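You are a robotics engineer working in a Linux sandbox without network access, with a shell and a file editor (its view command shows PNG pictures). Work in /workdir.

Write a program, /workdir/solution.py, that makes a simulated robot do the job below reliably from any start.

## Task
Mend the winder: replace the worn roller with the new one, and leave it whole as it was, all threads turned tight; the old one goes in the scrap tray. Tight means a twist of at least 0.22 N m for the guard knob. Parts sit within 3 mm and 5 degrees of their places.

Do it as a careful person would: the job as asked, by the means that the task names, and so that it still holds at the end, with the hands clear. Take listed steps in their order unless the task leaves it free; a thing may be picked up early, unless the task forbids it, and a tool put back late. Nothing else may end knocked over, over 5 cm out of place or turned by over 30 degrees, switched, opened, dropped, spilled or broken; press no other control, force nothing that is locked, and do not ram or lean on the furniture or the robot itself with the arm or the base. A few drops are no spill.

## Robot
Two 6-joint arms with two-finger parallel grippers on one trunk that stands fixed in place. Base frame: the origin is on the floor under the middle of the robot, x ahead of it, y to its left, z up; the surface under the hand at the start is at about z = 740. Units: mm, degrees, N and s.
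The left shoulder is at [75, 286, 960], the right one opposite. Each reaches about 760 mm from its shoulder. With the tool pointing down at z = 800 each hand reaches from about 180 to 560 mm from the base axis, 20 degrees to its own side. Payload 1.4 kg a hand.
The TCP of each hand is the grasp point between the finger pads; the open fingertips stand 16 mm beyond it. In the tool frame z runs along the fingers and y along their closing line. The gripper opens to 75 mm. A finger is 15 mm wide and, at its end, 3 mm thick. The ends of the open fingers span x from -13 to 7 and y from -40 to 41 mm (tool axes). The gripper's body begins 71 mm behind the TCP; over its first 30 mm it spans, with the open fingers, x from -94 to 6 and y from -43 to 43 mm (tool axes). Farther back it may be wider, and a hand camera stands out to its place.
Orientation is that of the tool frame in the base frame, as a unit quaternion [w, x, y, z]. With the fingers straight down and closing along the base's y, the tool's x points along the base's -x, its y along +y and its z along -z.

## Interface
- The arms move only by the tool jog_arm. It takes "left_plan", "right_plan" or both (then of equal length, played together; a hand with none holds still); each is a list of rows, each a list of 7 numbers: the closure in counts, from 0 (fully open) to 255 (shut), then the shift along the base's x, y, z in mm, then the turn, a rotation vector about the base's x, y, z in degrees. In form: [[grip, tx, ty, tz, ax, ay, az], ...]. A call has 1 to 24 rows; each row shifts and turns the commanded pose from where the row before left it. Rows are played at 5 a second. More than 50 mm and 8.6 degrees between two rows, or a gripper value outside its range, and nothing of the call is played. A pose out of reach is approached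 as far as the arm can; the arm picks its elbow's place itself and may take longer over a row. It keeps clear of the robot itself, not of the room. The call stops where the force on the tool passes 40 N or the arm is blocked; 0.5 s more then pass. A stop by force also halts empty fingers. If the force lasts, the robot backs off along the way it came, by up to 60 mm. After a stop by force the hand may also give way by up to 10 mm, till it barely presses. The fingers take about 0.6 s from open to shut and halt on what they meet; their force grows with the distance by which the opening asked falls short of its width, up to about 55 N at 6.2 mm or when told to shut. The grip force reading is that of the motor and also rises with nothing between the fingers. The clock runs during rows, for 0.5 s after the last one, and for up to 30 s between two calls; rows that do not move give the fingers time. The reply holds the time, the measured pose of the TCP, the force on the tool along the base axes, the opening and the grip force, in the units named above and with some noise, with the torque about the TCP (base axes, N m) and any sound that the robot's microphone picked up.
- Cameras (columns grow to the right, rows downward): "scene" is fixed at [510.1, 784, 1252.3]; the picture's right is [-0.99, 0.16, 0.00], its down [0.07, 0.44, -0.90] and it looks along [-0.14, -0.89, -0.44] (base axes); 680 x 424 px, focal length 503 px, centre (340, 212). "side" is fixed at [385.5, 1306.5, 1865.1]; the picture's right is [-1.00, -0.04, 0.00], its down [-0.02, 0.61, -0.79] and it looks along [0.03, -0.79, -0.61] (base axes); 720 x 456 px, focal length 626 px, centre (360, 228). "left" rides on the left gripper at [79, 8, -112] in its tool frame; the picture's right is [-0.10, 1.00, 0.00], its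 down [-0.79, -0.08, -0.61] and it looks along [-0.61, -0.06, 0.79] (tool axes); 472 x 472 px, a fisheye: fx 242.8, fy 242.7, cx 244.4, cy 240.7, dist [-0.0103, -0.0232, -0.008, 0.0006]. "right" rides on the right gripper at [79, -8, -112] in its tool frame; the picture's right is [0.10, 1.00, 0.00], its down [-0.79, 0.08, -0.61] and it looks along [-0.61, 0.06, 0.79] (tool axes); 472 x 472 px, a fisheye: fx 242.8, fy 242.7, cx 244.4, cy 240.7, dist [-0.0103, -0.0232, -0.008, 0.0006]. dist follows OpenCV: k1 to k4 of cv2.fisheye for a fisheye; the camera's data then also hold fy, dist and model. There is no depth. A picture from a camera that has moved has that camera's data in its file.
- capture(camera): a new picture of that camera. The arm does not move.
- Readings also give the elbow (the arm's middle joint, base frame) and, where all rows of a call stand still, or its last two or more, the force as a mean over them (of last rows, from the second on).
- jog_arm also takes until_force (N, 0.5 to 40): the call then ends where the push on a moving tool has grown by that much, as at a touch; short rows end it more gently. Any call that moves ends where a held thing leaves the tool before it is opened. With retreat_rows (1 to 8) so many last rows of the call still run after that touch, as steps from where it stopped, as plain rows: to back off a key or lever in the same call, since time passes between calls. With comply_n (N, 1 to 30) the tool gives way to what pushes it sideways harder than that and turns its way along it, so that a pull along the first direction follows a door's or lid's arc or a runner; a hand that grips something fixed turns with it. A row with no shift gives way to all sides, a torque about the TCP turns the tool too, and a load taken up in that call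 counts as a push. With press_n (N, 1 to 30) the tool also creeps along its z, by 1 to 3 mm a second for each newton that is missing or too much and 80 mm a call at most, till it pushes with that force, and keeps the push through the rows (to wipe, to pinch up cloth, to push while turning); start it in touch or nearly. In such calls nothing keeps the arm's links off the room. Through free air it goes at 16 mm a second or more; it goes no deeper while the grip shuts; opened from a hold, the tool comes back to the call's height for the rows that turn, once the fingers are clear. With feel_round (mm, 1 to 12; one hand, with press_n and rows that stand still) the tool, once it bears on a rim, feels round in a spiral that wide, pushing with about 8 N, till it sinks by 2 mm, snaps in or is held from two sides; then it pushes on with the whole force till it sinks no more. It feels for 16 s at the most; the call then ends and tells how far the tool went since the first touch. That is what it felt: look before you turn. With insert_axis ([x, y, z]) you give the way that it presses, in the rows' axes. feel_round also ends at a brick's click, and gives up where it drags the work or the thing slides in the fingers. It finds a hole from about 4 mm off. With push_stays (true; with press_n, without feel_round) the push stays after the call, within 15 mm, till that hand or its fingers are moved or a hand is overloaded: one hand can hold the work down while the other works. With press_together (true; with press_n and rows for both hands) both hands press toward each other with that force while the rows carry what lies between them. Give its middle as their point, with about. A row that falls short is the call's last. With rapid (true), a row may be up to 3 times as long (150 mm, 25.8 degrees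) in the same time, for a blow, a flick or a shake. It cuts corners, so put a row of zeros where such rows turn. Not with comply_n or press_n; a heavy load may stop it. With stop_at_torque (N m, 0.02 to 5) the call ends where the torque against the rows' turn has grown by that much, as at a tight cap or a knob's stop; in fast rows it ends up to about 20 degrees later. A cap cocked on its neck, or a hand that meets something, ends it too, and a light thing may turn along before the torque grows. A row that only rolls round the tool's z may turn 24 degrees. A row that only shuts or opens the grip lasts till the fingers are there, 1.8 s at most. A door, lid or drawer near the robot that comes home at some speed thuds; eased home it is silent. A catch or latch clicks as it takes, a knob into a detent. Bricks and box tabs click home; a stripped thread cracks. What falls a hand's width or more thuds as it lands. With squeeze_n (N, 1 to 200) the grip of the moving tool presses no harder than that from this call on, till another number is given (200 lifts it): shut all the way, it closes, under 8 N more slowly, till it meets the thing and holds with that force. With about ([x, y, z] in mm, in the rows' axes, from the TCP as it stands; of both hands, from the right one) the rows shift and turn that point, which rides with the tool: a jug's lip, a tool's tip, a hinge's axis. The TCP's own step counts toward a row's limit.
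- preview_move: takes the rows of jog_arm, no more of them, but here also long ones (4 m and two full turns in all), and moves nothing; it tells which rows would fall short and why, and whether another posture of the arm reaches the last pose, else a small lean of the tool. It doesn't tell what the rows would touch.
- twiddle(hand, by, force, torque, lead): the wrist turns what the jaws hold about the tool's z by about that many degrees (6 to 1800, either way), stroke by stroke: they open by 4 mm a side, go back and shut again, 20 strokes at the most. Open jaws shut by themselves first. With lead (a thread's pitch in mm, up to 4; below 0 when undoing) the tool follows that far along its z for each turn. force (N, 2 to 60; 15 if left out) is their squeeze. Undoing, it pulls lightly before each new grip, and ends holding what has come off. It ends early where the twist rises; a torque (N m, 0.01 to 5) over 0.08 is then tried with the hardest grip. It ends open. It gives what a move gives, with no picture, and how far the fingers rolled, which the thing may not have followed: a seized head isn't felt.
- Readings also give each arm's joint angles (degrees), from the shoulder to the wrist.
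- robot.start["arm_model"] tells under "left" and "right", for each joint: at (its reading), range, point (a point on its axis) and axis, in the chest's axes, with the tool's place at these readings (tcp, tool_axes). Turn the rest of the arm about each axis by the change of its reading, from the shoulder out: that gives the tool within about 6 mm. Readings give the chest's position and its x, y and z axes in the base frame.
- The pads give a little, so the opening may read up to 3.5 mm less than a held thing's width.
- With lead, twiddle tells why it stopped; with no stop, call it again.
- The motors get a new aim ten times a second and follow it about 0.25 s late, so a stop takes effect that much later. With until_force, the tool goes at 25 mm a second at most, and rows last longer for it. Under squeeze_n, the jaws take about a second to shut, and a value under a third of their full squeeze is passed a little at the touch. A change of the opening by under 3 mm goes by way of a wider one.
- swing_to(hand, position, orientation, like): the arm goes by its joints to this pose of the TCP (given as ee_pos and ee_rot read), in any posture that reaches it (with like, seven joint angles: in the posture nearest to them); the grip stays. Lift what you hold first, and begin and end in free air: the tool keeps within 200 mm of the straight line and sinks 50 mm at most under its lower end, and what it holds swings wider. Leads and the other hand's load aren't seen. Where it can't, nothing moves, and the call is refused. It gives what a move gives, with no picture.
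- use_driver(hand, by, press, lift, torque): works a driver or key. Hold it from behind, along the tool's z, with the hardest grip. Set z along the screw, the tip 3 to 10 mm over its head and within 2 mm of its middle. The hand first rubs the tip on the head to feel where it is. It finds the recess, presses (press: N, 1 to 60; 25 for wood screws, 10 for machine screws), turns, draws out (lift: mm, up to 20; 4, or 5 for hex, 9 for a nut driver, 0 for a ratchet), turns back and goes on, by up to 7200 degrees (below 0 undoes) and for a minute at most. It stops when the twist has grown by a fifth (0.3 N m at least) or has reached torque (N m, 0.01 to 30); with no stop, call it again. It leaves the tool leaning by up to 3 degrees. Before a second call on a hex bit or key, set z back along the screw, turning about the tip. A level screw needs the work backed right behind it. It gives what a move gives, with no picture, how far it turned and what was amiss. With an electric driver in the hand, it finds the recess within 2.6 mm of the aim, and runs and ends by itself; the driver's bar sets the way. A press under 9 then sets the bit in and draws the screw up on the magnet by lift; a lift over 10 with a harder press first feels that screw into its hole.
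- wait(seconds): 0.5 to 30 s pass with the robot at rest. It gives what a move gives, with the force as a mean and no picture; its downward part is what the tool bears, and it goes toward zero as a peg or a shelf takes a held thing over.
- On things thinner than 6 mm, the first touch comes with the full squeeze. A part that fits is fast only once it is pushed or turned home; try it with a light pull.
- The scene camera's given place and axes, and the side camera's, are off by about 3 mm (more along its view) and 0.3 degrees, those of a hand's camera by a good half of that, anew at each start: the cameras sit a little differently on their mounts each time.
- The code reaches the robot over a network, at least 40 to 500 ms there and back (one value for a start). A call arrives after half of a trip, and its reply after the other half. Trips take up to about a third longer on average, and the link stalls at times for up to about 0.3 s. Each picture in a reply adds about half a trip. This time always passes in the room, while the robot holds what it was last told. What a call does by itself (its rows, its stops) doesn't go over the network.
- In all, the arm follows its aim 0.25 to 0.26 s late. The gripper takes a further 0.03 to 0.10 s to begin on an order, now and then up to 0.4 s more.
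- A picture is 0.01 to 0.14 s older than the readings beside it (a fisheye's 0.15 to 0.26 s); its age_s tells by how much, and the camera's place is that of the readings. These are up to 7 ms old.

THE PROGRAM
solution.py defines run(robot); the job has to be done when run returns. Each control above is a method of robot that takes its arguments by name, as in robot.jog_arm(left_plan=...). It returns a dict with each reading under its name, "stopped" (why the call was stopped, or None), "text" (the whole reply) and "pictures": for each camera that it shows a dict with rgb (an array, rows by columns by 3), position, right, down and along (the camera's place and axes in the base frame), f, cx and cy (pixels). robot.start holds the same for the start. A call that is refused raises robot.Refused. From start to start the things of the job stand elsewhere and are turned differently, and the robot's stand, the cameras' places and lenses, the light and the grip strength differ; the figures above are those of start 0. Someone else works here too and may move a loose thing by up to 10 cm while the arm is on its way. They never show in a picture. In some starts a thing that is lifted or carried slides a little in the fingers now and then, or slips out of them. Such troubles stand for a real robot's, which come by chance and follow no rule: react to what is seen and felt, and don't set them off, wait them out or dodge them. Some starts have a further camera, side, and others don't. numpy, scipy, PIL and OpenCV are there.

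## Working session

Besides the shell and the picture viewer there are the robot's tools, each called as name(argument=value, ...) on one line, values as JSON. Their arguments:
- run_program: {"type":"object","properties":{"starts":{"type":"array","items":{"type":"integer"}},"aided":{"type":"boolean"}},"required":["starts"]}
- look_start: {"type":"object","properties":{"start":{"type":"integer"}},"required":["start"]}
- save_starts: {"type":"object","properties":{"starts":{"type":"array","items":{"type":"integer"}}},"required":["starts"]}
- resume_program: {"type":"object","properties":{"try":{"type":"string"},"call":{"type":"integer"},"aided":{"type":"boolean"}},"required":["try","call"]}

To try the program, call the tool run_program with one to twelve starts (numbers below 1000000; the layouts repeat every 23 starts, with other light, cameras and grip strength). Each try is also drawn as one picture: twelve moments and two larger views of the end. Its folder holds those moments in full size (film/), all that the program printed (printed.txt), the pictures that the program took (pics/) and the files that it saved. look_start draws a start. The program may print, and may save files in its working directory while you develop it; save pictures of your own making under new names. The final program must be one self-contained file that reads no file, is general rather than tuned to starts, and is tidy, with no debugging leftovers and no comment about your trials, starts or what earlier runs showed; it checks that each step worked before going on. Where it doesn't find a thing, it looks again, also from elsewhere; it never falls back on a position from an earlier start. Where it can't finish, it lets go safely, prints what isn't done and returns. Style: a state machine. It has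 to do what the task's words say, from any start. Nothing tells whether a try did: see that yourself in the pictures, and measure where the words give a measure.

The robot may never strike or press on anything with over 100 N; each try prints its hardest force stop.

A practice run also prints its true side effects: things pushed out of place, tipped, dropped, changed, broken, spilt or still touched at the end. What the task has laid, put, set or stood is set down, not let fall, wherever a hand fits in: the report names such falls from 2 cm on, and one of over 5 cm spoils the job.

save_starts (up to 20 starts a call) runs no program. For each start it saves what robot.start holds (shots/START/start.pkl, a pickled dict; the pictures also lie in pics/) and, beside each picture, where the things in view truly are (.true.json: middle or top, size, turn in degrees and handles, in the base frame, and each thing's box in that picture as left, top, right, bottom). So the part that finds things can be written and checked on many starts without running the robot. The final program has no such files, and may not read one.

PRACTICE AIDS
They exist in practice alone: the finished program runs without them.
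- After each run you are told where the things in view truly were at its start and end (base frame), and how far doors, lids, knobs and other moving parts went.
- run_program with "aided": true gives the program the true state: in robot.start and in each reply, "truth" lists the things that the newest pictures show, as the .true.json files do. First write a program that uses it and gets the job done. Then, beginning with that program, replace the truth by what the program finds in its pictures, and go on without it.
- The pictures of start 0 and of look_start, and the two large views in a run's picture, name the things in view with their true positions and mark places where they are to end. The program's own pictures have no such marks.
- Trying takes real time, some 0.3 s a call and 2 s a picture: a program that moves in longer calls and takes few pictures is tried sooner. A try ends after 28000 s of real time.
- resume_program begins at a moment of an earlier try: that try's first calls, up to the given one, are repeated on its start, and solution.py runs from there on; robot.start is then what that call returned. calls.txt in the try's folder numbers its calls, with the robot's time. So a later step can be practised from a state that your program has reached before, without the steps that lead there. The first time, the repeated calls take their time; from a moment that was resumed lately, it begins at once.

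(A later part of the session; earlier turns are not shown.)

run_program(starts=[96,97,98,99,100,101,102,103,104,105,106,119])

```text
start 96: the program ran to its end; ended at 903 s after 421 calls; force stops 0; side effects: none; picture: runs/043_start96/film.png
truly, at the start (base frame, mm): roller middle [583.0, -31.0, 752.0], turned 155.0 degrees; idler wheel middle [508.0, -100.0, 795.0], turned -90.0 degrees; spacer collar middle [463.0, -100.0, 814.0], turned -90.0 degrees; roller guard middle [485.0, -122.0, 833.0], turned -90.0 degrees; guard knob middle [485.0, -155.0, 838.0], turned -90.0 degrees; worn roller middle [463.0, -100.0, 795.0], turned -90.0 degrees; scrap tray top [485.0, 190.0, 744.0], turned 0.0 degrees; scrap tray middle [485.0, 190.0, 754.0], turned 0.0 degrees
truly, at the end (base frame, mm): roller middle [462.0, -100.0, 795.0], turned 109.0 degrees; idler wheel middle [508.0, -100.0, 795.0], turned -90.0 degrees; spacer collar middle [462.0, -100.0, 814.0], turned -91.0 degrees; spacer collar middle [508.0, -100.0, 814.0], turned -90.0 degrees; roller guard middle [486.0, -121.0, 833.0], turned -90.0 degrees; guard knob middle [485.0, -155.0, 838.0], turned -118.0 degrees; worn roller middle [483.0, 189.0, 756.0], turned -90.0 degrees; scrap tray top [485.0, 190.0, 744.0], turned 0.0 degrees; scrap tray middle [485.0, 190.0, 754.0], turned 0.0 degrees
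The winder is mended.

start 97: the program ran to its end; ended at 944 s after 437 calls; force stops 0; side effects: none; picture: runs/043_start97/film.png
truly, at the start (base frame, mm): roller middle [451.0, -410.0, 752.0], turned 144.0 degrees; idler wheel middle [508.0, -100.0, 795.0], turned -90.0 degrees; spacer collar middle [463.0, -100.0, 814.0], turned -90.0 degrees; roller guard middle [485.0, -122.0, 833.0], turned -90.0 degrees; guard knob middle [485.0, -155.0, 838.0], turned -90.0 degrees; worn roller middle [463.0, -100.0, 795.0], turned -90.0 degrees; scrap tray top [485.0, 190.0, 744.0], turned 0.0 degrees; scrap tray middle [485.0, 190.0, 754.0], turned 0.0 degrees
truly, at the end (base frame, mm): roller middle [463.0, -100.0, 795.0], turned 145.0 degrees; idler wheel middle [507.0, -100.0, 795.0], turned -90.0 degrees; spacer collar middle [463.0, -100.0, 814.0], turned -28.0 degrees; spacer collar middle [508.0, -100.0, 814.0], turned -90.0 degrees; roller guard middle [486.0, -121.0, 833.0], turned -90.0 degrees; guard knob middle [485.0, -155.0, 838.0], turned -44.0 degrees; worn roller middle [486.0, 191.0, 756.0], turned 79.0 degrees; scrap tray top [485.0, 190.0, 744.0], turned 0.0 degrees; scrap tray middle [485.0, 190.0, 754.0], turned 0.0 degrees; leaflet middle [743.0, -131.0, 873.0], turned -71.0 degrees
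scrap_worn_roller: the left arm was stopped: stopped in row 8 (left hand): the held thing left the tool; the commanded pose is now the measured one
The winder is mended.

start 98: the program ran to its end; ended at 802 s after 358 calls; force stops 0; side effects: none; picture: runs/043_start98/film.png
truly, at the start (base frame, mm): roller middle [354.0, -427.0, 752.0], turned -75.0 degrees; idler wheel middle [508.0, -150.0, 795.0], turned -90.0 degrees; spacer collar middle [463.0, -150.0, 814.0], turned -90.0 degrees; spacer collar middle [508.0, -150.0, 814.0], turned -90.0 degrees; roller guard middle [485.0, -172.0, 833.0], turned -90.0 degrees; guard knob middle [485.0, -205.0, 838.0], turned -90.0 degrees; worn roller middle [463.0, -150.0, 795.0], turned -90.0 degrees; scrap tray top [485.0, 140.0, 744.0], turned 0.0 degrees; scrap tray middle [485.0, 140.0, 754.0], turned 0.0 degrees
truly, at the end (base frame, mm): roller middle [463.0, -150.0, 795.0], turned -75.0 degrees; idler wheel middle [508.0, -150.0, 795.0], turned -90.0 degrees; spacer collar middle [463.0, -150.0, 814.0], turned -26.0 degrees; spacer collar middle [508.0, -150.0, 814.0], turned -90.0 degrees; roller guard middle [486.0, -171.0, 833.0], turned -90.0 degrees; guard knob middle [485.0, -205.0, 838.0], turned -54.0 degrees; worn roller middle [486.0, 141.0, 756.0], turned -15.0 degrees; scrap tray top [485.0, 140.0, 744.0], turned 0.0 degrees; scrap tray middle [485.0, 140.0, 754.0], turned 0.0 degrees; leaflet middle [768.0, -212.0, 873.0], turned -93.0 degrees
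The winder is mended.

start 99: the program ran to its end; ended at 897 s after 389 calls; force stops 0; side effects: none; picture: runs/043_start99/film.png
truly, at the start (base frame, mm): roller middle [453.0, -425.0, 752.0], turned -31.0 degrees; idler wheel middle [508.0, -150.0, 795.0], turned -90.0 degrees; spacer collar middle [463.0, -150.0, 814.0], turned -90.0 degrees; roller guard middle [485.0, -172.0, 833.0], turned -90.0 degrees; guard knob middle [485.0, -205.0, 838.0], turned -90.0 degrees; worn roller middle [463.0, -150.0, 795.0], turned -90.0 degrees; scrap tray top [485.0, 140.0, 744.0], turned 0.0 degrees; scrap tray middle [485.0, 140.0, 754.0], turned 0.0 degrees
truly, at the end (base frame, mm): roller middle [462.0, -150.0, 795.0], turned -32.0 degrees; idler wheel middle [507.0, -150.0, 795.0], turned -90.0 degrees; spacer collar middle [462.0, -150.0, 814.0], turned -25.0 degrees; spacer collar middle [508.0, -150.0, 814.0], turned -90.0 degrees; roller guard middle [485.0, -171.0, 833.0], turned -90.0 degrees; guard knob middle [485.0, -205.0, 838.0], turned -43.0 degrees; worn roller middle [486.0, 141.0, 756.0], turned 76.0 degrees; scrap tray top [485.0, 140.0, 744.0], turned 0.0 degrees; scrap tray middle [485.0, 140.0, 754.0], turned 0.0 degrees; leaflet middle [748.0, -86.0, 873.0], turned -71.0 degrees
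scrap_worn_roller: the left arm was stopped: stopped in row 10 (left hand): the held thing left the tool; the commanded pose is now the measured one
The winder is mended.

start 100: the program ran to its end; ended at 1137 s after 457 calls; force stops 0; side effects: none; picture: runs/043_start100/film.png
truly, at the start (base frame, mm): roller middle [266.0, 12.0, 752.0], turned -24.0 degrees; idler wheel middle [408.0, -50.0, 795.0], turned -90.0 degrees; spacer collar middle [363.0, -50.0, 814.0], turned -90.0 degrees; spacer collar middle [408.0, -50.0, 814.0], turned -90.0 degrees; roller guard middle [385.0, -72.0, 833.0], turned -90.0 degrees; guard knob middle [385.0, -105.0, 838.0], turned -90.0 degrees; worn roller middle [363.0, -50.0, 795.0], turned -90.0 degrees; scrap tray top [385.0, 240.0, 744.0], turned 0.0 degrees; scrap tray middle [385.0, 240.0, 754.0], turned 0.0 degrees
truly, at the end (base frame, mm): roller middle [363.0, -50.0, 795.0], turned -104.0 degrees; idler wheel middle [408.0, -50.0, 795.0], turned -90.0 degrees; spacer collar middle [362.0, -49.0, 814.0], turned -94.0 degrees; spacer collar middle [408.0, -50.0, 814.0], turned -90.0 degrees; roller guard middle [384.0, -71.0, 833.0], turned -90.0 degrees; guard knob middle [385.0, -105.0, 838.0], turned -38.0 degrees; worn roller middle [381.0, 240.0, 756.0], turned 94.0 degrees; scrap tray top [385.0, 240.0, 744.0], turned 0.0 degrees; scrap tray middle [385.0, 240.0, 754.0], turned 0.0 degrees
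fit_collar: the collar does not go over its pin
The winder is mended.

start 101: the program ran to its end; ended at 1059 s after 488 calls; force stops 0; side effects: none; picture: runs/043_start101/film.png
truly, at the start (base frame, mm): roller middle [431.0, -280.0, 752.0], turned 74.0 degrees; idler wheel middle [457.0, 0.0, 795.0], turned -90.0 degrees; spacer collar middle [413.0, 0.0, 814.0], turned -90.0 degrees; spacer collar middle [458.0, 0.0, 814.0], turned -90.0 degrees; roller guard middle [435.0, -22.0, 833.0], turned -90.0 degrees; guard knob middle [435.0, -55.0, 838.0], turned -90.0 degrees; worn roller middle [413.0, 0.0, 795.0], turned -90.0 degrees; scrap tray top [435.0, 290.0, 744.0], turned 0.0 degrees; scrap tray middle [435.0, 290.0, 754.0], turned 0.0 degrees
truly, at the end (base frame, mm): roller middle [413.0, 0.0, 795.0], turned 74.0 degrees; idler wheel middle [458.0, 0.0, 795.0], turned -90.0 degrees; spacer collar middle [412.0, 1.0, 814.0], turned -28.0 degrees; spacer collar middle [458.0, 0.0, 814.0], turned -90.0 degrees; roller guard middle [435.0, -21.0, 833.0], turned -90.0 degrees; guard knob middle [435.0, -55.0, 838.0], turned -40.0 degrees; worn roller middle [434.0, 291.0, 756.0], turned -96.0 degrees; scrap tray top [435.0, 290.0, 744.0], turned 0.0 degrees; scrap tray middle [435.0, 290.0, 754.0], turned 0.0 degrees
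take_off_guard: the right arm was stopped: stopped in row 6 (right hand): the held thing left the tool; the commanded pose is now the measured one
take_off_collar: the right arm was stopped: stopped in row 8 (right hand): the held thing left the tool; the commanded pose is now the measured one
The winder is mended.

start 102: the program ran to its end; ended at 831 s after 393 calls; force stops 0; side effects: none; picture: runs/043_start102/film.png
truly, at the start (base frame, mm): roller middle [481.0, -257.0, 752.0], turned -101.0 degrees; idler wheel middle [458.0, 0.0, 795.0], turned -90.0 degrees; spacer collar middle [413.0, 0.0, 814.0], turned -90.0 degrees; roller guard middle [435.0, -22.0, 833.0], turned -90.0 degrees; guard knob middle [435.0, -55.0, 838.0], turned -90.0 degrees; worn roller middle [413.0, 0.0, 795.0], turned -90.0 degrees; scrap tray top [435.0, 290.0, 744.0], turned 0.0 degrees; scrap tray middle [435.0, 290.0, 754.0], turned 0.0 degrees
truly, at the end (base frame, mm): roller middle [412.0, 0.0, 795.0], turned -101.0 degrees; idler wheel middle [458.0, 0.0, 795.0], turned -90.0 degrees; spacer collar middle [412.0, 0.0, 814.0], turned -91.0 degrees; spacer collar middle [458.0, 0.0, 814.0], turned -90.0 degrees; roller guard middle [436.0, -21.0, 833.0], turned -90.0 degrees; guard knob middle [435.0, -55.0, 838.0], turned -41.0 degrees; worn roller middle [433.0, 291.0, 756.0], turned -92.0 degrees; scrap tray top [435.0, 290.0, 744.0], turned 0.0 degrees; scrap tray middle [435.0, 290.0, 754.0], turned 0.0 degrees; leaflet middle [672.0, -40.0, 873.0], turned -80.0 degrees
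The winder is mended.

start 103: the program ran to its end; ended at 984 s after 467 calls; force stops 0; side effects: none; picture: runs/043_start103/film.png
truly, at the start (base frame, mm): roller middle [572.0, -385.0, 752.0], turned -8.0 degrees; idler wheel middle [508.0, -50.0, 795.0], turned -90.0 degrees; spacer collar middle [463.0, -50.0, 814.0], turned -90.0 degrees; spacer collar middle [508.0, -50.0, 814.0], turned -90.0 degrees; roller guard middle [485.0, -72.0, 833.0], turned -90.0 degrees; guard knob middle [485.0, -105.0, 838.0], turned -90.0 degrees; worn roller middle [463.0, -50.0, 795.0], turned -90.0 degrees; scrap tray top [485.0, 240.0, 744.0], turned 0.0 degrees; scrap tray middle [485.0, 240.0, 754.0], turned 0.0 degrees
truly, at the end (base frame, mm): roller middle [463.0, -50.0, 795.0], turned 72.0 degrees; idler wheel middle [508.0, -50.0, 795.0], turned -90.0 degrees; spacer collar middle [463.0, -49.0, 814.0], turned -90.0 degrees; spacer collar middle [508.0, -50.0, 814.0], turned -90.0 degrees; roller guard middle [485.0, -71.0, 833.0], turned -90.0 degrees; guard knob middle [485.0, -105.0, 838.0], turned 121.0 degrees; worn roller middle [486.0, 241.0, 756.0], turned -90.0 degrees; scrap tray top [485.0, 240.0, 744.0], turned 0.0 degrees; scrap tray middle [485.0, 240.0, 754.0], turned 0.0 degrees; leaflet middle [767.0, -16.0, 873.0], turned -109.0 degrees
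fit_new_roller: the new roller does not go over its pin
The winder is mended.

start 104: the program ran to its end; ended at 791 s after 357 calls; force stops 0; side effects: none; picture: runs/043_start104/film.png
truly, at the start (base frame, mm): roller middle [579.0, -334.0, 752.0], turned 159.0 degrees; idler wheel middle [508.0, -50.0, 795.0], turned -90.0 degrees; spacer collar middle [463.0, -50.0, 814.0], turned -90.0 degrees; roller guard middle [485.0, -72.0, 833.0], turned -90.0 degrees; guard knob middle [485.0, -105.0, 838.0], turned -90.0 degrees; worn roller middle [463.0, -50.0, 795.0], turned -90.0 degrees; scrap tray top [485.0, 240.0, 744.0], turned 0.0 degrees; scrap tray middle [485.0, 240.0, 754.0], turned 0.0 degrees
truly, at the end (base frame, mm): roller middle [462.0, -50.0, 795.0], turned 158.0 degrees; idler wheel middle [508.0, -50.0, 795.0], turned -90.0 degrees; spacer collar middle [463.0, -50.0, 814.0], turned -90.0 degrees; spacer collar middle [508.0, -50.0, 814.0], turned -90.0 degrees; roller guard middle [486.0, -71.0, 833.0], turned -90.0 degrees; guard knob middle [485.0, -105.0, 838.0], turned -49.0 degrees; worn roller middle [486.0, 241.0, 756.0], turned -89.0 degrees; scrap tray top [485.0, 240.0, 744.0], turned 0.0 degrees; scrap tray middle [485.0, 240.0, 754.0], turned 0.0 degrees; leaflet middle [747.0, -25.0, 873.0], turned -86.0 degrees
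The winder is mended.

start 105: the program ran to its end; ended at 1267 s after 631 calls; force stops 0; side effects: none; picture: runs/043_start105/film.png
truly, at the start (base frame, mm): roller middle [497.0, -311.0, 752.0], turned 12.0 degrees; idler wheel middle [457.0, 0.0, 795.0], turned -90.0 degrees; spacer collar middle [413.0, 0.0, 814.0], turned -90.0 degrees; spacer collar middle [458.0, 0.0, 814.0], turned -90.0 degrees; roller guard middle [435.0, -22.0, 833.0], turned -90.0 degrees; guard knob middle [435.0, -55.0, 838.0], turned -90.0 degrees; worn roller middle [413.0, 0.0, 795.0], turned -90.0 degrees; scrap tray top [435.0, 290.0, 744.0], turned 0.0 degrees; scrap tray middle [435.0, 290.0, 754.0], turned 0.0 degrees
truly, at the end (base frame, mm): roller middle [412.0, 0.0, 795.0], turned 12.0 degrees; idler wheel middle [457.0, 0.0, 795.0], turned -90.0 degrees; spacer collar middle [413.0, 1.0, 814.0], turned -29.0 degrees; spacer collar middle [458.0, 0.0, 814.0], turned -90.0 degrees; roller guard middle [436.0, -22.0, 833.0], turned -90.0 degrees; guard knob middle [435.0, -55.0, 838.0], turned -45.0 degrees; worn roller middle [435.0, 291.0, 756.0], turned -79.0 degrees; scrap tray top [435.0, 290.0, 744.0], turned 0.0 degrees; scrap tray middle [435.0, 290.0, 754.0], turned 0.0 degrees; leaflet middle [726.0, 74.0, 873.0], turned -102.0 degrees
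tighten_knob: the knob does not get tight
The winder is mended.

start 106: the program ran to its end; ended at 840 s after 414 calls; force stops 0; side effects: none; picture: runs/043_start106/film.png
truly, at the start (base frame, mm): roller middle [584.0, -85.0, 752.0], turned 28.0 degrees; idler wheel middle [508.0, -50.0, 795.0], turned -90.0 degrees; roller guard middle [485.0, -72.0, 833.0], turned -90.0 degrees; guard knob middle [485.0, -105.0, 838.0], turned -90.0 degrees; worn roller middle [463.0, -50.0, 795.0], turned -90.0 degrees; scrap tray top [485.0, 240.0, 744.0], turned 0.0 degrees; scrap tray middle [485.0, 240.0, 754.0], turned 0.0 degrees
truly, at the end (base frame, mm): roller middle [462.0, -50.0, 795.0], turned 38.0 degrees; idler wheel middle [508.0, -50.0, 795.0], turned -90.0 degrees; spacer collar middle [462.0, -49.0, 814.0], turned -90.0 degrees; spacer collar middle [508.0, -50.0, 814.0], turned -90.0 degrees; roller guard middle [485.0, -72.0, 833.0], turned -88.0 degrees; guard knob middle [485.0, -105.0, 838.0], turned -41.0 degrees; worn roller middle [485.0, 240.0, 756.0], turned -89.0 degrees; scrap tray top [485.0, 240.0, 744.0], turned 0.0 degrees; scrap tray middle [485.0, 240.0, 754.0], turned 0.0 degrees; leaflet middle [759.0, -94.0, 873.0], turned -98.0 degrees
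scrap_worn_roller: the left arm was stopped: stopped in row 8 (left hand): the held thing left the tool; the commanded pose is now the measured one
The winder is mended.

start 119: the program ran to its end; ended at 952 s after 431 calls; force stops 0; side effects: none; picture: runs/043_start119/film.png
truly, at the start (base frame, mm): roller middle [583.0, -31.0, 752.0], turned 155.0 degrees; idler wheel middle [508.0, -100.0, 795.0], turned -90.0 degrees; spacer collar middle [463.0, -100.0, 814.0], turned -90.0 degrees; roller guard middle [485.0, -122.0, 833.0], turned -90.0 degrees; guard knob middle [485.0, -155.0, 838.0], turned -90.0 degrees; worn roller middle [463.0, -100.0, 795.0], turned -90.0 degrees; scrap tray top [485.0, 190.0, 744.0], turned 0.0 degrees; scrap tray middle [485.0, 190.0, 754.0], turned 0.0 degrees
truly, at the end (base frame, mm): roller middle [462.0, -100.0, 795.0], turned 109.0 degrees; idler wheel middle [508.0, -100.0, 795.0], turned -90.0 degrees; spacer collar middle [463.0, -99.0, 814.0], turned -90.0 degrees; spacer collar middle [508.0, -100.0, 814.0], turned -90.0 degrees; roller guard middle [486.0, -122.0, 833.0], turned -91.0 degrees; guard knob middle [485.0, -155.0, 838.0], turned -112.0 degrees; worn roller middle [482.0, 190.0, 756.0], turned -11.0 degrees; scrap tray top [485.0, 190.0, 744.0], turned 0.0 degrees; scrap tray middle [485.0, 190.0, 754.0], turned 0.0 degrees
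take_off_guard: the right arm was stopped: stopped in row 7 (right hand): the held thing left the tool; the commanded pose is now the measured one
The winder is mended.
```

```bash
cd /workdir; cat tmp/cl.py; ls runs/042_start87/pics | grep png | tr '\n' ' '
```

```text
import pickle,sys,numpy as np
np.set_printoptions(precision=1,suppress=True,linewidth=200)
C=pickle.load(open(f'/workdir/runs/{sys.argv[1]}/calls.pkl','rb'))
for n,st,name,k,r in C:
    if int(sys.argv[2])<=n<=int(sys.argv[3]):
        h='left' if 'left_plan' in k or k.get('hand')=='left' else 'right'
        P=np.array(k.get(h+'_plan',[[0]*7]))
        print(n,name[:5],h[0],len(P),'g',P[-1,0],'sum',P[:,1:].sum(0),{a:b for a,b in k.items() if 'plan' not in a and name=='jog_arm'},'t',r['t'],'pos',np.array(r[h+'_ee_pos']),'F',np.array(r[h+'_ft_force']),'M',r[h+'_moment'][2],'gap',r[h+'_finger_gap'],r['stopped'] or '',[l for l in r['text'].split('\n') if 'ound' in l or 'hear' in l])
000_left.png 000_right.png 000_scene.png 000_side.png 003_left.png 006_left.png 008_right.png 009_right.png 013_right.png 016_right.png 021_right.png 054_right.png 085_right.png 116_right.png 128_right.png 136_right.png 140_right.png 142_right.png 146_right.png 148_right.png 151_right.png 158_right.png 162_right.png 165_right.png 168_right.png 170_right.png 174_right.png 180_right.png 186_right.png 188_right.png 191_right.png 193_right.png 197_right.png 203_right.png 208_left.png 211_left.png 213_left.png 216_left.png 218_left.png 223_left.png 224_left.png 230_left.png 235_right.png 237_right.png 240_right.png 242_right.png 245_right.png 248_right.png 256_right.png 262_right.png 264_right.png 267_right.png 269_right.png 272_right.png 274_right.png 283_right.png 287_right.png 289_right.png 292_right.png 294_right.png 298_right.png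 300_right.png 310_right.png 322_right.png 324_right.png 328_right.png 345_right.png 349_right.png 351_right.png 354_right.png 357_right.png 360_right.png 362_right.png 389_right.png 408_right.png 445_right.png 484_right.png 
```

```bash
cd /workdir && cat tmp/show.py; cat > tmp/sp.py <<'E'
import sys,glob,cv2,numpy as np
# sp.py out cols scale x0 y0 x1 y1 run:idx,idx ...
out,cols,k=sys.argv[1],int(sys.argv[2]),float(sys.argv[3]); x0,y0,x1,y1=map(int,sys.argv[4:8]); ims=[]
for a in sys.argv[8:]:
    run,idx=a.split(':')
    for i in idx.split(','):
        f=glob.glob(f'/workdir/runs/{run}/pics/{int(i):03d}_*.png')[0]
        im=cv2.resize(cv2.imread(f)[y0:y1,x0:x1],None,fx=k,fy=k,interpolation=cv2.INTER_CUBIC)
        cv2.putText(im,run[9:]+' '+f.split('/')[-1][:-4],(4,16),0,0.55,(255,255,255),2); ims.append(im)
while len(ims)%cols: ims.append(ims[0]*0)
cv2.imwrite(out,np.vstack([np.hstack(ims[i:i+cols]) for i in range(0,len(ims),cols)]))
E
ls runs/043_start105/pics | grep png | tail -32 | tr '\n' ' '; echo; tail -3 runs/043_start105/calls.txt; python tmp/sp.py tmp/a.png 4 2 130 90 350 310 042_start87:300,310,322,484
```

```text
import sys,pickle,cv2,numpy as np
# show.py run out cols scale x0 y0 x1 y1 idx...
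a=sys.argv; L=pickle.load(open(f'runs/{a[1]}/log.pkl','rb')); cols=int(a[3]);k=float(a[4]);x0,y0,x1,y1=map(int,a[5:9]);ims=[]
for i in map(int,a[9:]):
    im=cv2.resize(L[i]['rgb'][y0:y1,x0:x1,::-1],None,fx=k,fy=k,interpolation=cv2.INTER_CUBIC)
    cv2.putText(im,f"{i} {L[i]['tag']}",(3,14),0,.5,(0,255,255)); ims.append(im)
while len(ims)%cols: ims.append(ims[0]*0)
cv2.imwrite(a[2],np.vstack([np.hstack(ims[i:i+cols]) for i in range(0,len(ims),cols)]))
269_right.png 272_right.png 274_right.png 278_right.png 280_right.png 291_right.png 296_right.png 298_right.png 301_right.png 303_right.png 306_right.png 308_right.png 314_right.png 324_right.png 328_right.png 330_right.png 334_right.png 336_right.png 339_right.png 341_right.png 367_right.png 395_right.png 454_right.png 512_right.png 568_right.png 623_right.png 653_right.png 656_right.png 658_right.png 661_right.png 663_right.png 687_right.png 
629 1263.3 s jog_arm
630 1263.5 s capture
631 1266.6 s jog_arm
```

View /workdir/tmp/a.png

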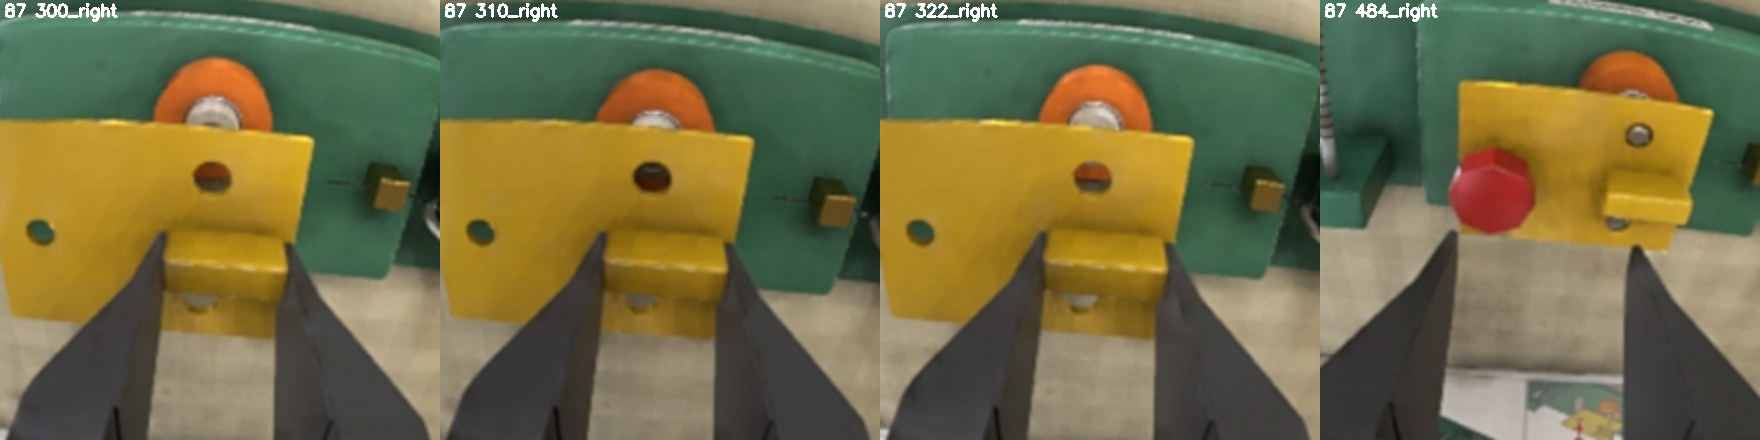

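```bash
cd /workdir && python tmp/sp.py tmp/a.png 5 1.7 130 90 350 310 043_start105:339,341,367,395,454,512,568,623,653,656,658,661,663,687 042_start87:283; awk 'NR>=285 {printf "%s:%.1f%s ", $1, $2-p, ($4=="jog_arm"?"":"["$4"]")} {p=$2}' runs/043_start105/calls.txt | fold -w 220
```

```text
285:0.2[capture] 286:2.8 287:0.3[capture] 288:2.1 289:2.0 290:0.2[capture] 291:2.8 292:0.3[capture] 293:2.4 294:3.5 295:0.2[capture] 296:2.3 297:0.2[capture] 298:2.1 299:1.9 300:1.9 301:2.0 302:1.9 303:2.1 304:2.0 305:3.
3 306:1.9 307:1.9 308:4.3 309:2.2 310:6.0 311:1.3 312:4.3 313:2.3 314:5.6 315:1.3 316:4.4 317:2.3 318:5.6 319:1.3 320:4.4 321:0.2[capture] 322:2.3 323:5.2 324:1.3 325:4.3 326:2.3 327:1.8 328:0.9[swing_to] 329:1.4 330:2.5
 331:1.9 332:1.9 333:1.3 334:1.3 335:1.4 336:1.3 337:1.3 338:1.3 339:3.0 340:2.3 341:5.9 342:1.4 343:4.3 344:2.4 345:5.6 346:1.3 347:4.3 348:0.3[capture] 349:2.2 350:1.9 351:0.9[swing_to] 352:1.3 353:2.6 354:1.8 355:1.3 
356:1.4 357:1.4 358:1.3 359:1.3 360:1.8 361:2.9 362:2.2 363:2.0 364:0.9[swing_to] 365:1.4 366:2.3 367:2.0 368:1.9 369:1.8 370:1.4 371:1.3 372:1.3 373:1.3 374:1.3 375:1.4 376:2.9 377:2.3 378:1.8 379:1.0[swing_to] 380:1.3 
381:2.5 382:2.0 383:1.3 384:1.3 385:1.4 386:1.4 387:1.3 388:1.4 389:1.3 390:3.0 391:2.3 392:1.7 393:1.0[swing_to] 394:1.3 395:2.6 396:1.8 397:1.3 398:1.3 399:1.4 400:1.3 401:1.3 402:1.8 403:2.9 404:0.2[capture] 405:2.3 4
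06:1.8 407:0.9[swing_to] 408:1.3 409:2.6 410:1.8 411:1.4 412:1.4 413:1.3 414:1.3 415:1.4 416:1.3 417:2.9 418:2.4 419:1.9 420:1.0[swing_to] 421:1.3 422:2.3 423:2.0 424:1.3 425:1.4 426:1.4 427:1.3 428:1.3 429:1.4 430:1.3 4
31:2.9 432:2.3 433:1.8 434:0.9[swing_to] 435:1.3 436:2.6 437:1.9 438:1.9 439:1.8 440:1.4 441:1.3 442:1.3 443:1.4 444:1.3 445:1.7 446:2.9 447:2.2 448:1.7 449:1.0[swing_to] 450:1.3 451:2.6 452:2.1 453:1.3 454:1.4 455:1.4 4
56:1.3 457:1.3 458:1.6 459:1.3 460:3.1 461:0.2[capture] 462:2.3 463:2.0 464:0.9[swing_to] 465:1.3 466:2.4 467:1.3 468:1.3 469:1.4 470:1.5 471:1.3 472:1.4 473:1.3 474:3.0 475:2.1 476:1.9 477:1.0[swing_to] 478:1.3 479:2.3 
480:1.8 481:1.4 482:1.3 483:1.3 484:1.3 485:1.4 486:1.7 487:2.9 488:2.2 489:1.5 490:0.9[swing_to] 491:1.4 492:2.6 493:1.3 494:1.3 495:1.4 496:1.3 497:1.3 498:1.4 499:1.7 500:3.0 501:2.3 502:1.6 503:1.0[swing_to] 504:1.3 
505:2.6 506:1.9 507:1.4 508:1.3 509:1.3 510:1.3 511:1.4 512:1.5 513:1.6 514:2.9 515:0.3[capture] 516:2.4 517:1.6 518:1.0[swing_to] 519:1.3 520:2.5 521:1.4 522:1.3 523:1.3 524:1.4 525:1.3 526:1.3 527:1.4 528:2.9 529:2.3 5
30:1.6 531:1.0[swing_to] 532:1.3 533:2.5 534:1.8 535:1.4 536:1.3 537:1.4 538:1.3 539:1.7 540:1.3 541:2.9 542:2.3 543:1.6 544:1.0[swing_to] 545:1.3 546:2.5 547:1.3 548:1.4 549:1.3 550:1.3 551:1.4 552:1.3 553:1.7 554:3.0 5
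55:2.1 556:1.6 557:0.9[swing_to] 558:1.4 559:2.5 560:1.9 561:1.3 562:1.3 563:1.4 564:1.3 565:1.3 566:1.8 567:2.9 568:0.2[capture] 569:2.5 570:1.7 571:0.9[swing_to] 572:1.3 573:2.6 574:1.3 575:1.3 576:1.6 577:1.3 578:1.3 
579:1.3 580:1.8 581:3.0 582:2.4 583:1.7 584:0.9[swing_to] 585:1.4 586:2.5 587:1.9 588:1.9 589:1.3 590:1.3 591:1.4 592:1.3 593:1.3 594:1.8 595:3.1 596:1.1 597:3.2 598:0.2[capture] 599:4.4 600:0.2[capture] 601:4.3 602:0.2[
capture] 603:1.5 604:3.8 605:0.2[capture] 606:2.4 607:0.2[capture] 608:2.6 609:1.1 610:3.5 611:2.2 612:5.5 613:1.8 614:4.3 615:2.1 616:5.9 617:1.4 618:4.3 619:2.3 620:5.8 621:0.9[swing_to] 622:1.3 623:3.5 624:1.8 625:1.3
 626:1.3 627:1.4 628:3.1 629:3.4 630:0.2[capture] 631:3.1 
```

View /workdir/tmp/a.png

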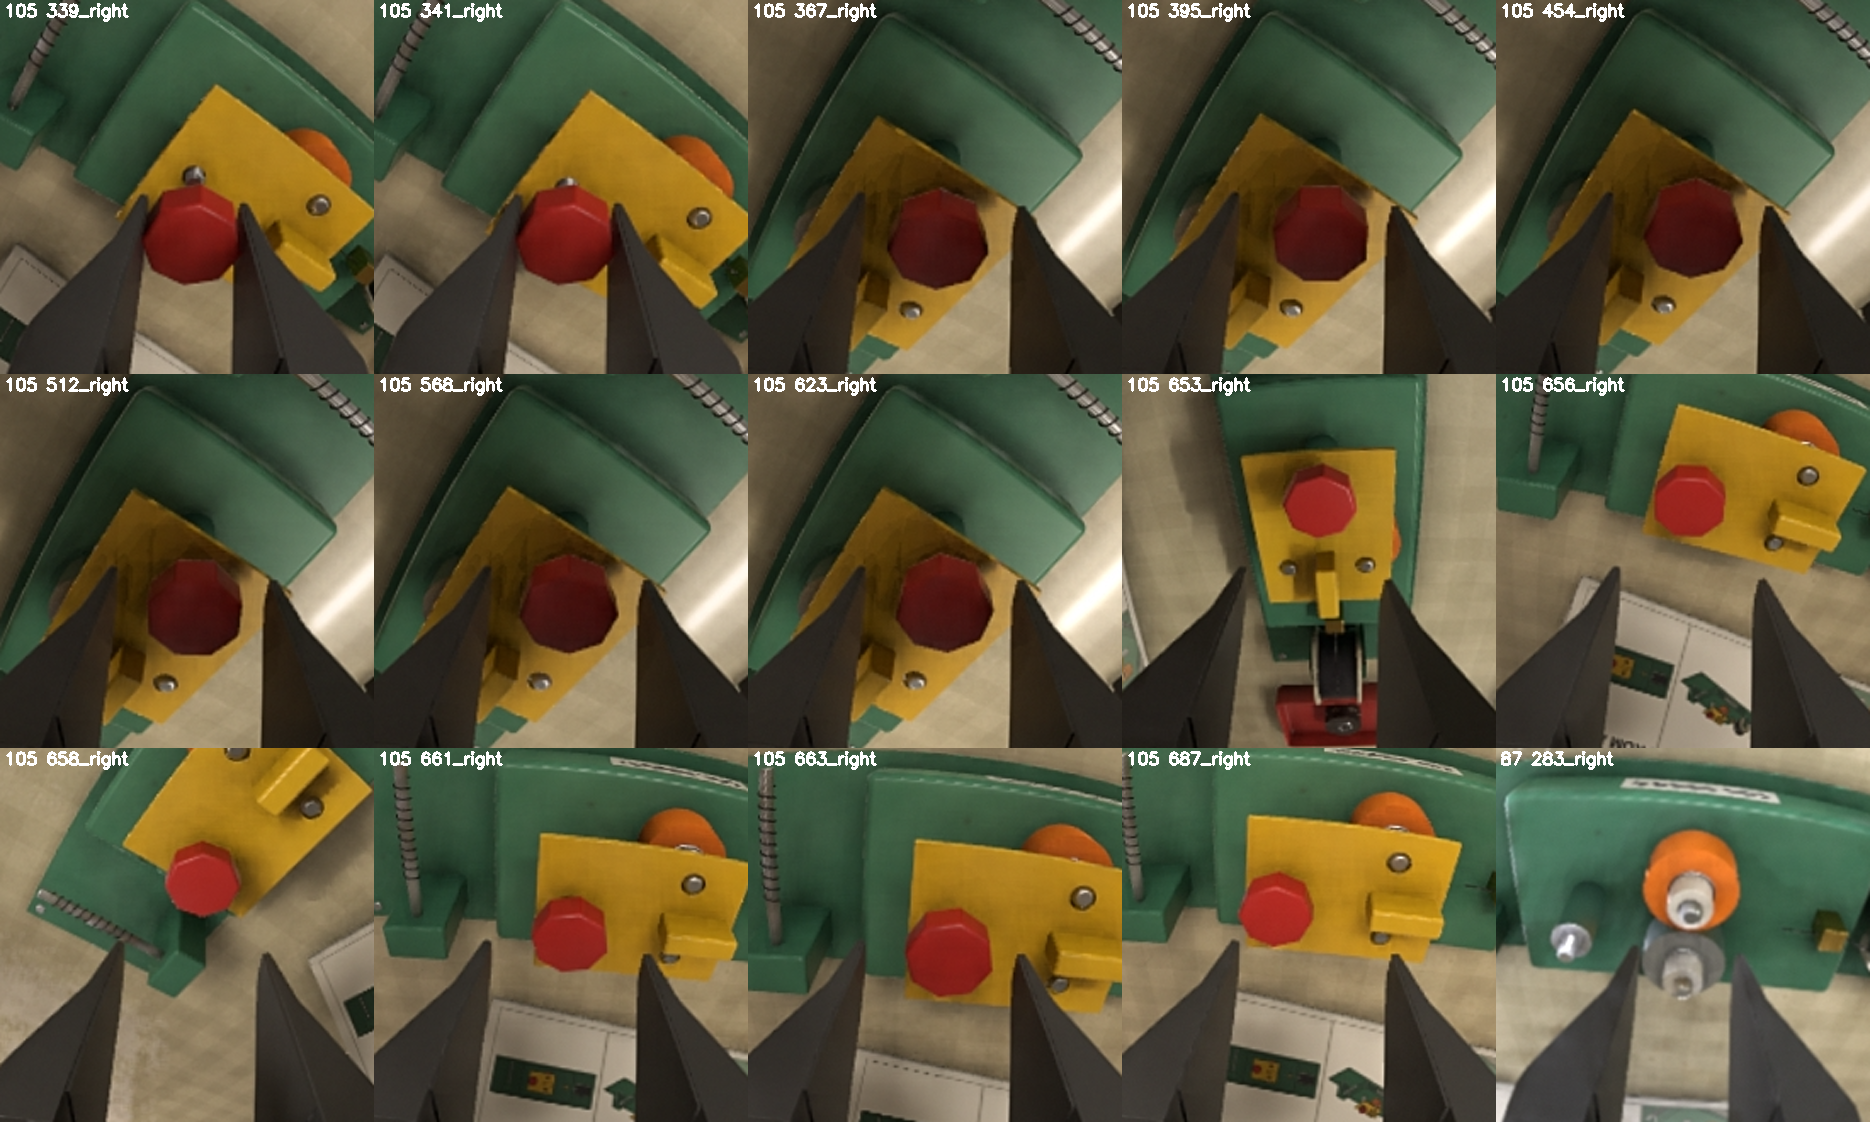

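```bash
cd /workdir && for r in 043_start97 043_start99 043_start106 043_start98; do echo $r $(ls runs/$r/pics | grep left.png | tr '\n' ' ' | sed 's/_left.png//g'); done;  for r in 042_start84 043_start101 043_start119; do echo $r $(ls runs/$r/pics | grep right.png | head -34 | tr '\n' ' ' | sed 's/_right.png//g'); done; for r in 043_start97 043_start99 043_start106; do awk 'NR>=160 && NR<=235 {printf "%s:%.1f%s ", $1, $2-p, ($4=="jog_arm"?"":"["substr($4,1,3)"]")} {p=$2}' runs/$r/calls.txt; echo; done
```

```text
043_start97 000 003 006 208 210 213 217 225 228 230 234 236 239 243 247 248 255
043_start99 000 003 006 201 203 206 215 217 219 224 226 229 234 238 239 246
043_start106 000 003 006 206 208 211 213 222 224 226 229 232 236 238 242 243 250
043_start98 000 003 006 199 201 206 209 213 214 220
042_start84 000 008 009 014 016 021 053 081 109 121 128 132 135 138 140 149 152 154 157 160 162 165 167 171 173 176 183 189 191 194 197 201 207 237
043_start101 000 008 009 013 016 021 053 082 110 121 129 133 135 139 141 151 153 156 159 161 166 168 171 180 182 185 189 191 194 197 199 205 211 213
043_start119 000 008 009 012 014 017 021 023 028 058 086 112 135 141 146 148 151 154 164 166 168 172 174 177 179 183 189 194 196 199 202 206 212 245
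160:0.1[cap] 161:6.6 162:2.1 163:0.1[cap] 164:2.4 165:2.8 166:0.9 167:1.3 168:3.0 169:0.2[cap] 170:5.8 171:1.2 172:5.5 173:0.2[cap] 174:3.0 175:0.1[cap] 176:2.0 177:1.7 178:0.1[cap] 179:2.8 180:1.7 181:0.1[cap] 182:3.2 183:0.8[swi] 184:1.1 185:1.0 186:3.1 187:1.5 188:4.5 189:0.1[cap] 190:4.2 191:0.2[cap] 192:4.4 193:0.1[cap] 194:3.1 195:5.5 196:1.9 197:0.2[cap] 198:2.8 199:0.1[cap] 200:2.0 201:2.0 202:0.2[cap] 203:2.8 204:1.9 205:0.1[cap] 206:2.6 207:4.4 208:1.9 209:0.2[cap] 210:0.3[cap] 211:2.9 212:3.0 213:0.9 214:1.3 215:3.2 216:0.2[cap] 217:4.7 218:1.1 219:3.7 220:0.1[cap] 221:2.9 222:0.2[cap] 223:2.0 224:1.8 225:1.9 226:0.1[cap] 227:2.8 228:0.2[cap] 229:2.6 230:4.4 231:0.2[cap] 232:2.2 233:0.2[cap] 234:1.9 235:1.9 
160:0.4[cap] 161:5.7 162:1.5 163:5.6 164:1.1 165:0.3[cap] 166:3.0 167:0.2[cap] 168:2.2 169:2.0 170:0.3[cap] 171:3.8 172:1.0[swi] 173:1.2 174:1.2 175:3.2 176:1.4 177:4.6 178:0.3[cap] 179:4.4 180:0.3[cap] 181:4.7 182:0.2[cap] 183:2.9 184:5.9 185:2.0 186:0.2[cap] 187:3.0 188:0.3[cap] 189:2.2 190:2.2 191:0.3[cap] 192:3.0 193:2.0 194:2.0 195:0.2[cap] 196:2.8 197:4.8 198:2.0 199:0.3[cap] 200:0.5[cap] 201:3.1 202:3.2 203:1.1 204:1.4 205:3.2 206:0.3[cap] 207:5.2 208:1.2 209:3.8 210:0.3[cap] 211:3.0 212:0.3[cap] 213:2.2 214:2.0 215:0.3[cap] 216:3.0 217:0.3[cap] 218:2.9 219:4.3 220:1.8 221:0.3[cap] 222:2.4 223:0.4[cap] 224:2.2 225:2.0 226:2.0 227:2.0 228:3.8 229:2.4 230:1.0 231:1.5 232:3.2 233:0.3[cap] 234:2.3 235:1.9 
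160:2.8 161:0.8 162:1.1 163:3.0 164:0.1[cap] 165:5.6 166:1.0 167:1.2 168:5.0 169:0.1[cap] 170:2.7 171:0.1[cap] 172:1.9 173:1.6 174:0.0[cap] 175:2.7 176:0.1[cap] 177:3.1 178:0.8[swi] 179:1.0 180:0.9 181:3.0 182:1.4 183:4.4 184:0.0[cap] 185:4.1 186:0.0[cap] 187:4.1 188:0.1[cap] 189:2.5 190:3.8 191:0.1[cap] 192:2.7 193:0.1[cap] 194:1.8 195:1.8 196:1.9 197:0.1[cap] 198:2.6 199:0.1[cap] 200:2.5 201:3.5 202:1.9 203:0.1[cap] 204:0.1[cap] 205:2.7 206:3.0 207:0.7 208:1.2 209:3.0 210:0.2[cap] 211:6.1 212:1.0 213:5.4 214:0.8 215:0.0[cap] 216:3.5 217:0.1[cap] 218:1.8 219:1.8 220:1.5 221:0.1[cap] 222:2.6 223:1.8 224:0.1[cap] 225:2.4 226:2.9 227:0.1[cap] 228:2.0 229:0.1[cap] 230:1.8 231:1.8 232:1.8 233:1.8 234:1.7 235:1.8 
```

```bash
cd /workdir && python tmp/sp.py tmp/a.png 5 1.5 115 90 365 330 043_start97:210,213,217,225,228 043_start99:203,206,215,217,219 043_start106:208,211,213,222,224 043_start98:199,201,206,209,213; python tmp/sp.py tmp/b.png 5 1.5 115 70 365 310 042_start84:135,138,140,149,152 043_start101:135,139,141,151,153 043_start119:148,151,154,164,166
```

```text
(no output)
```

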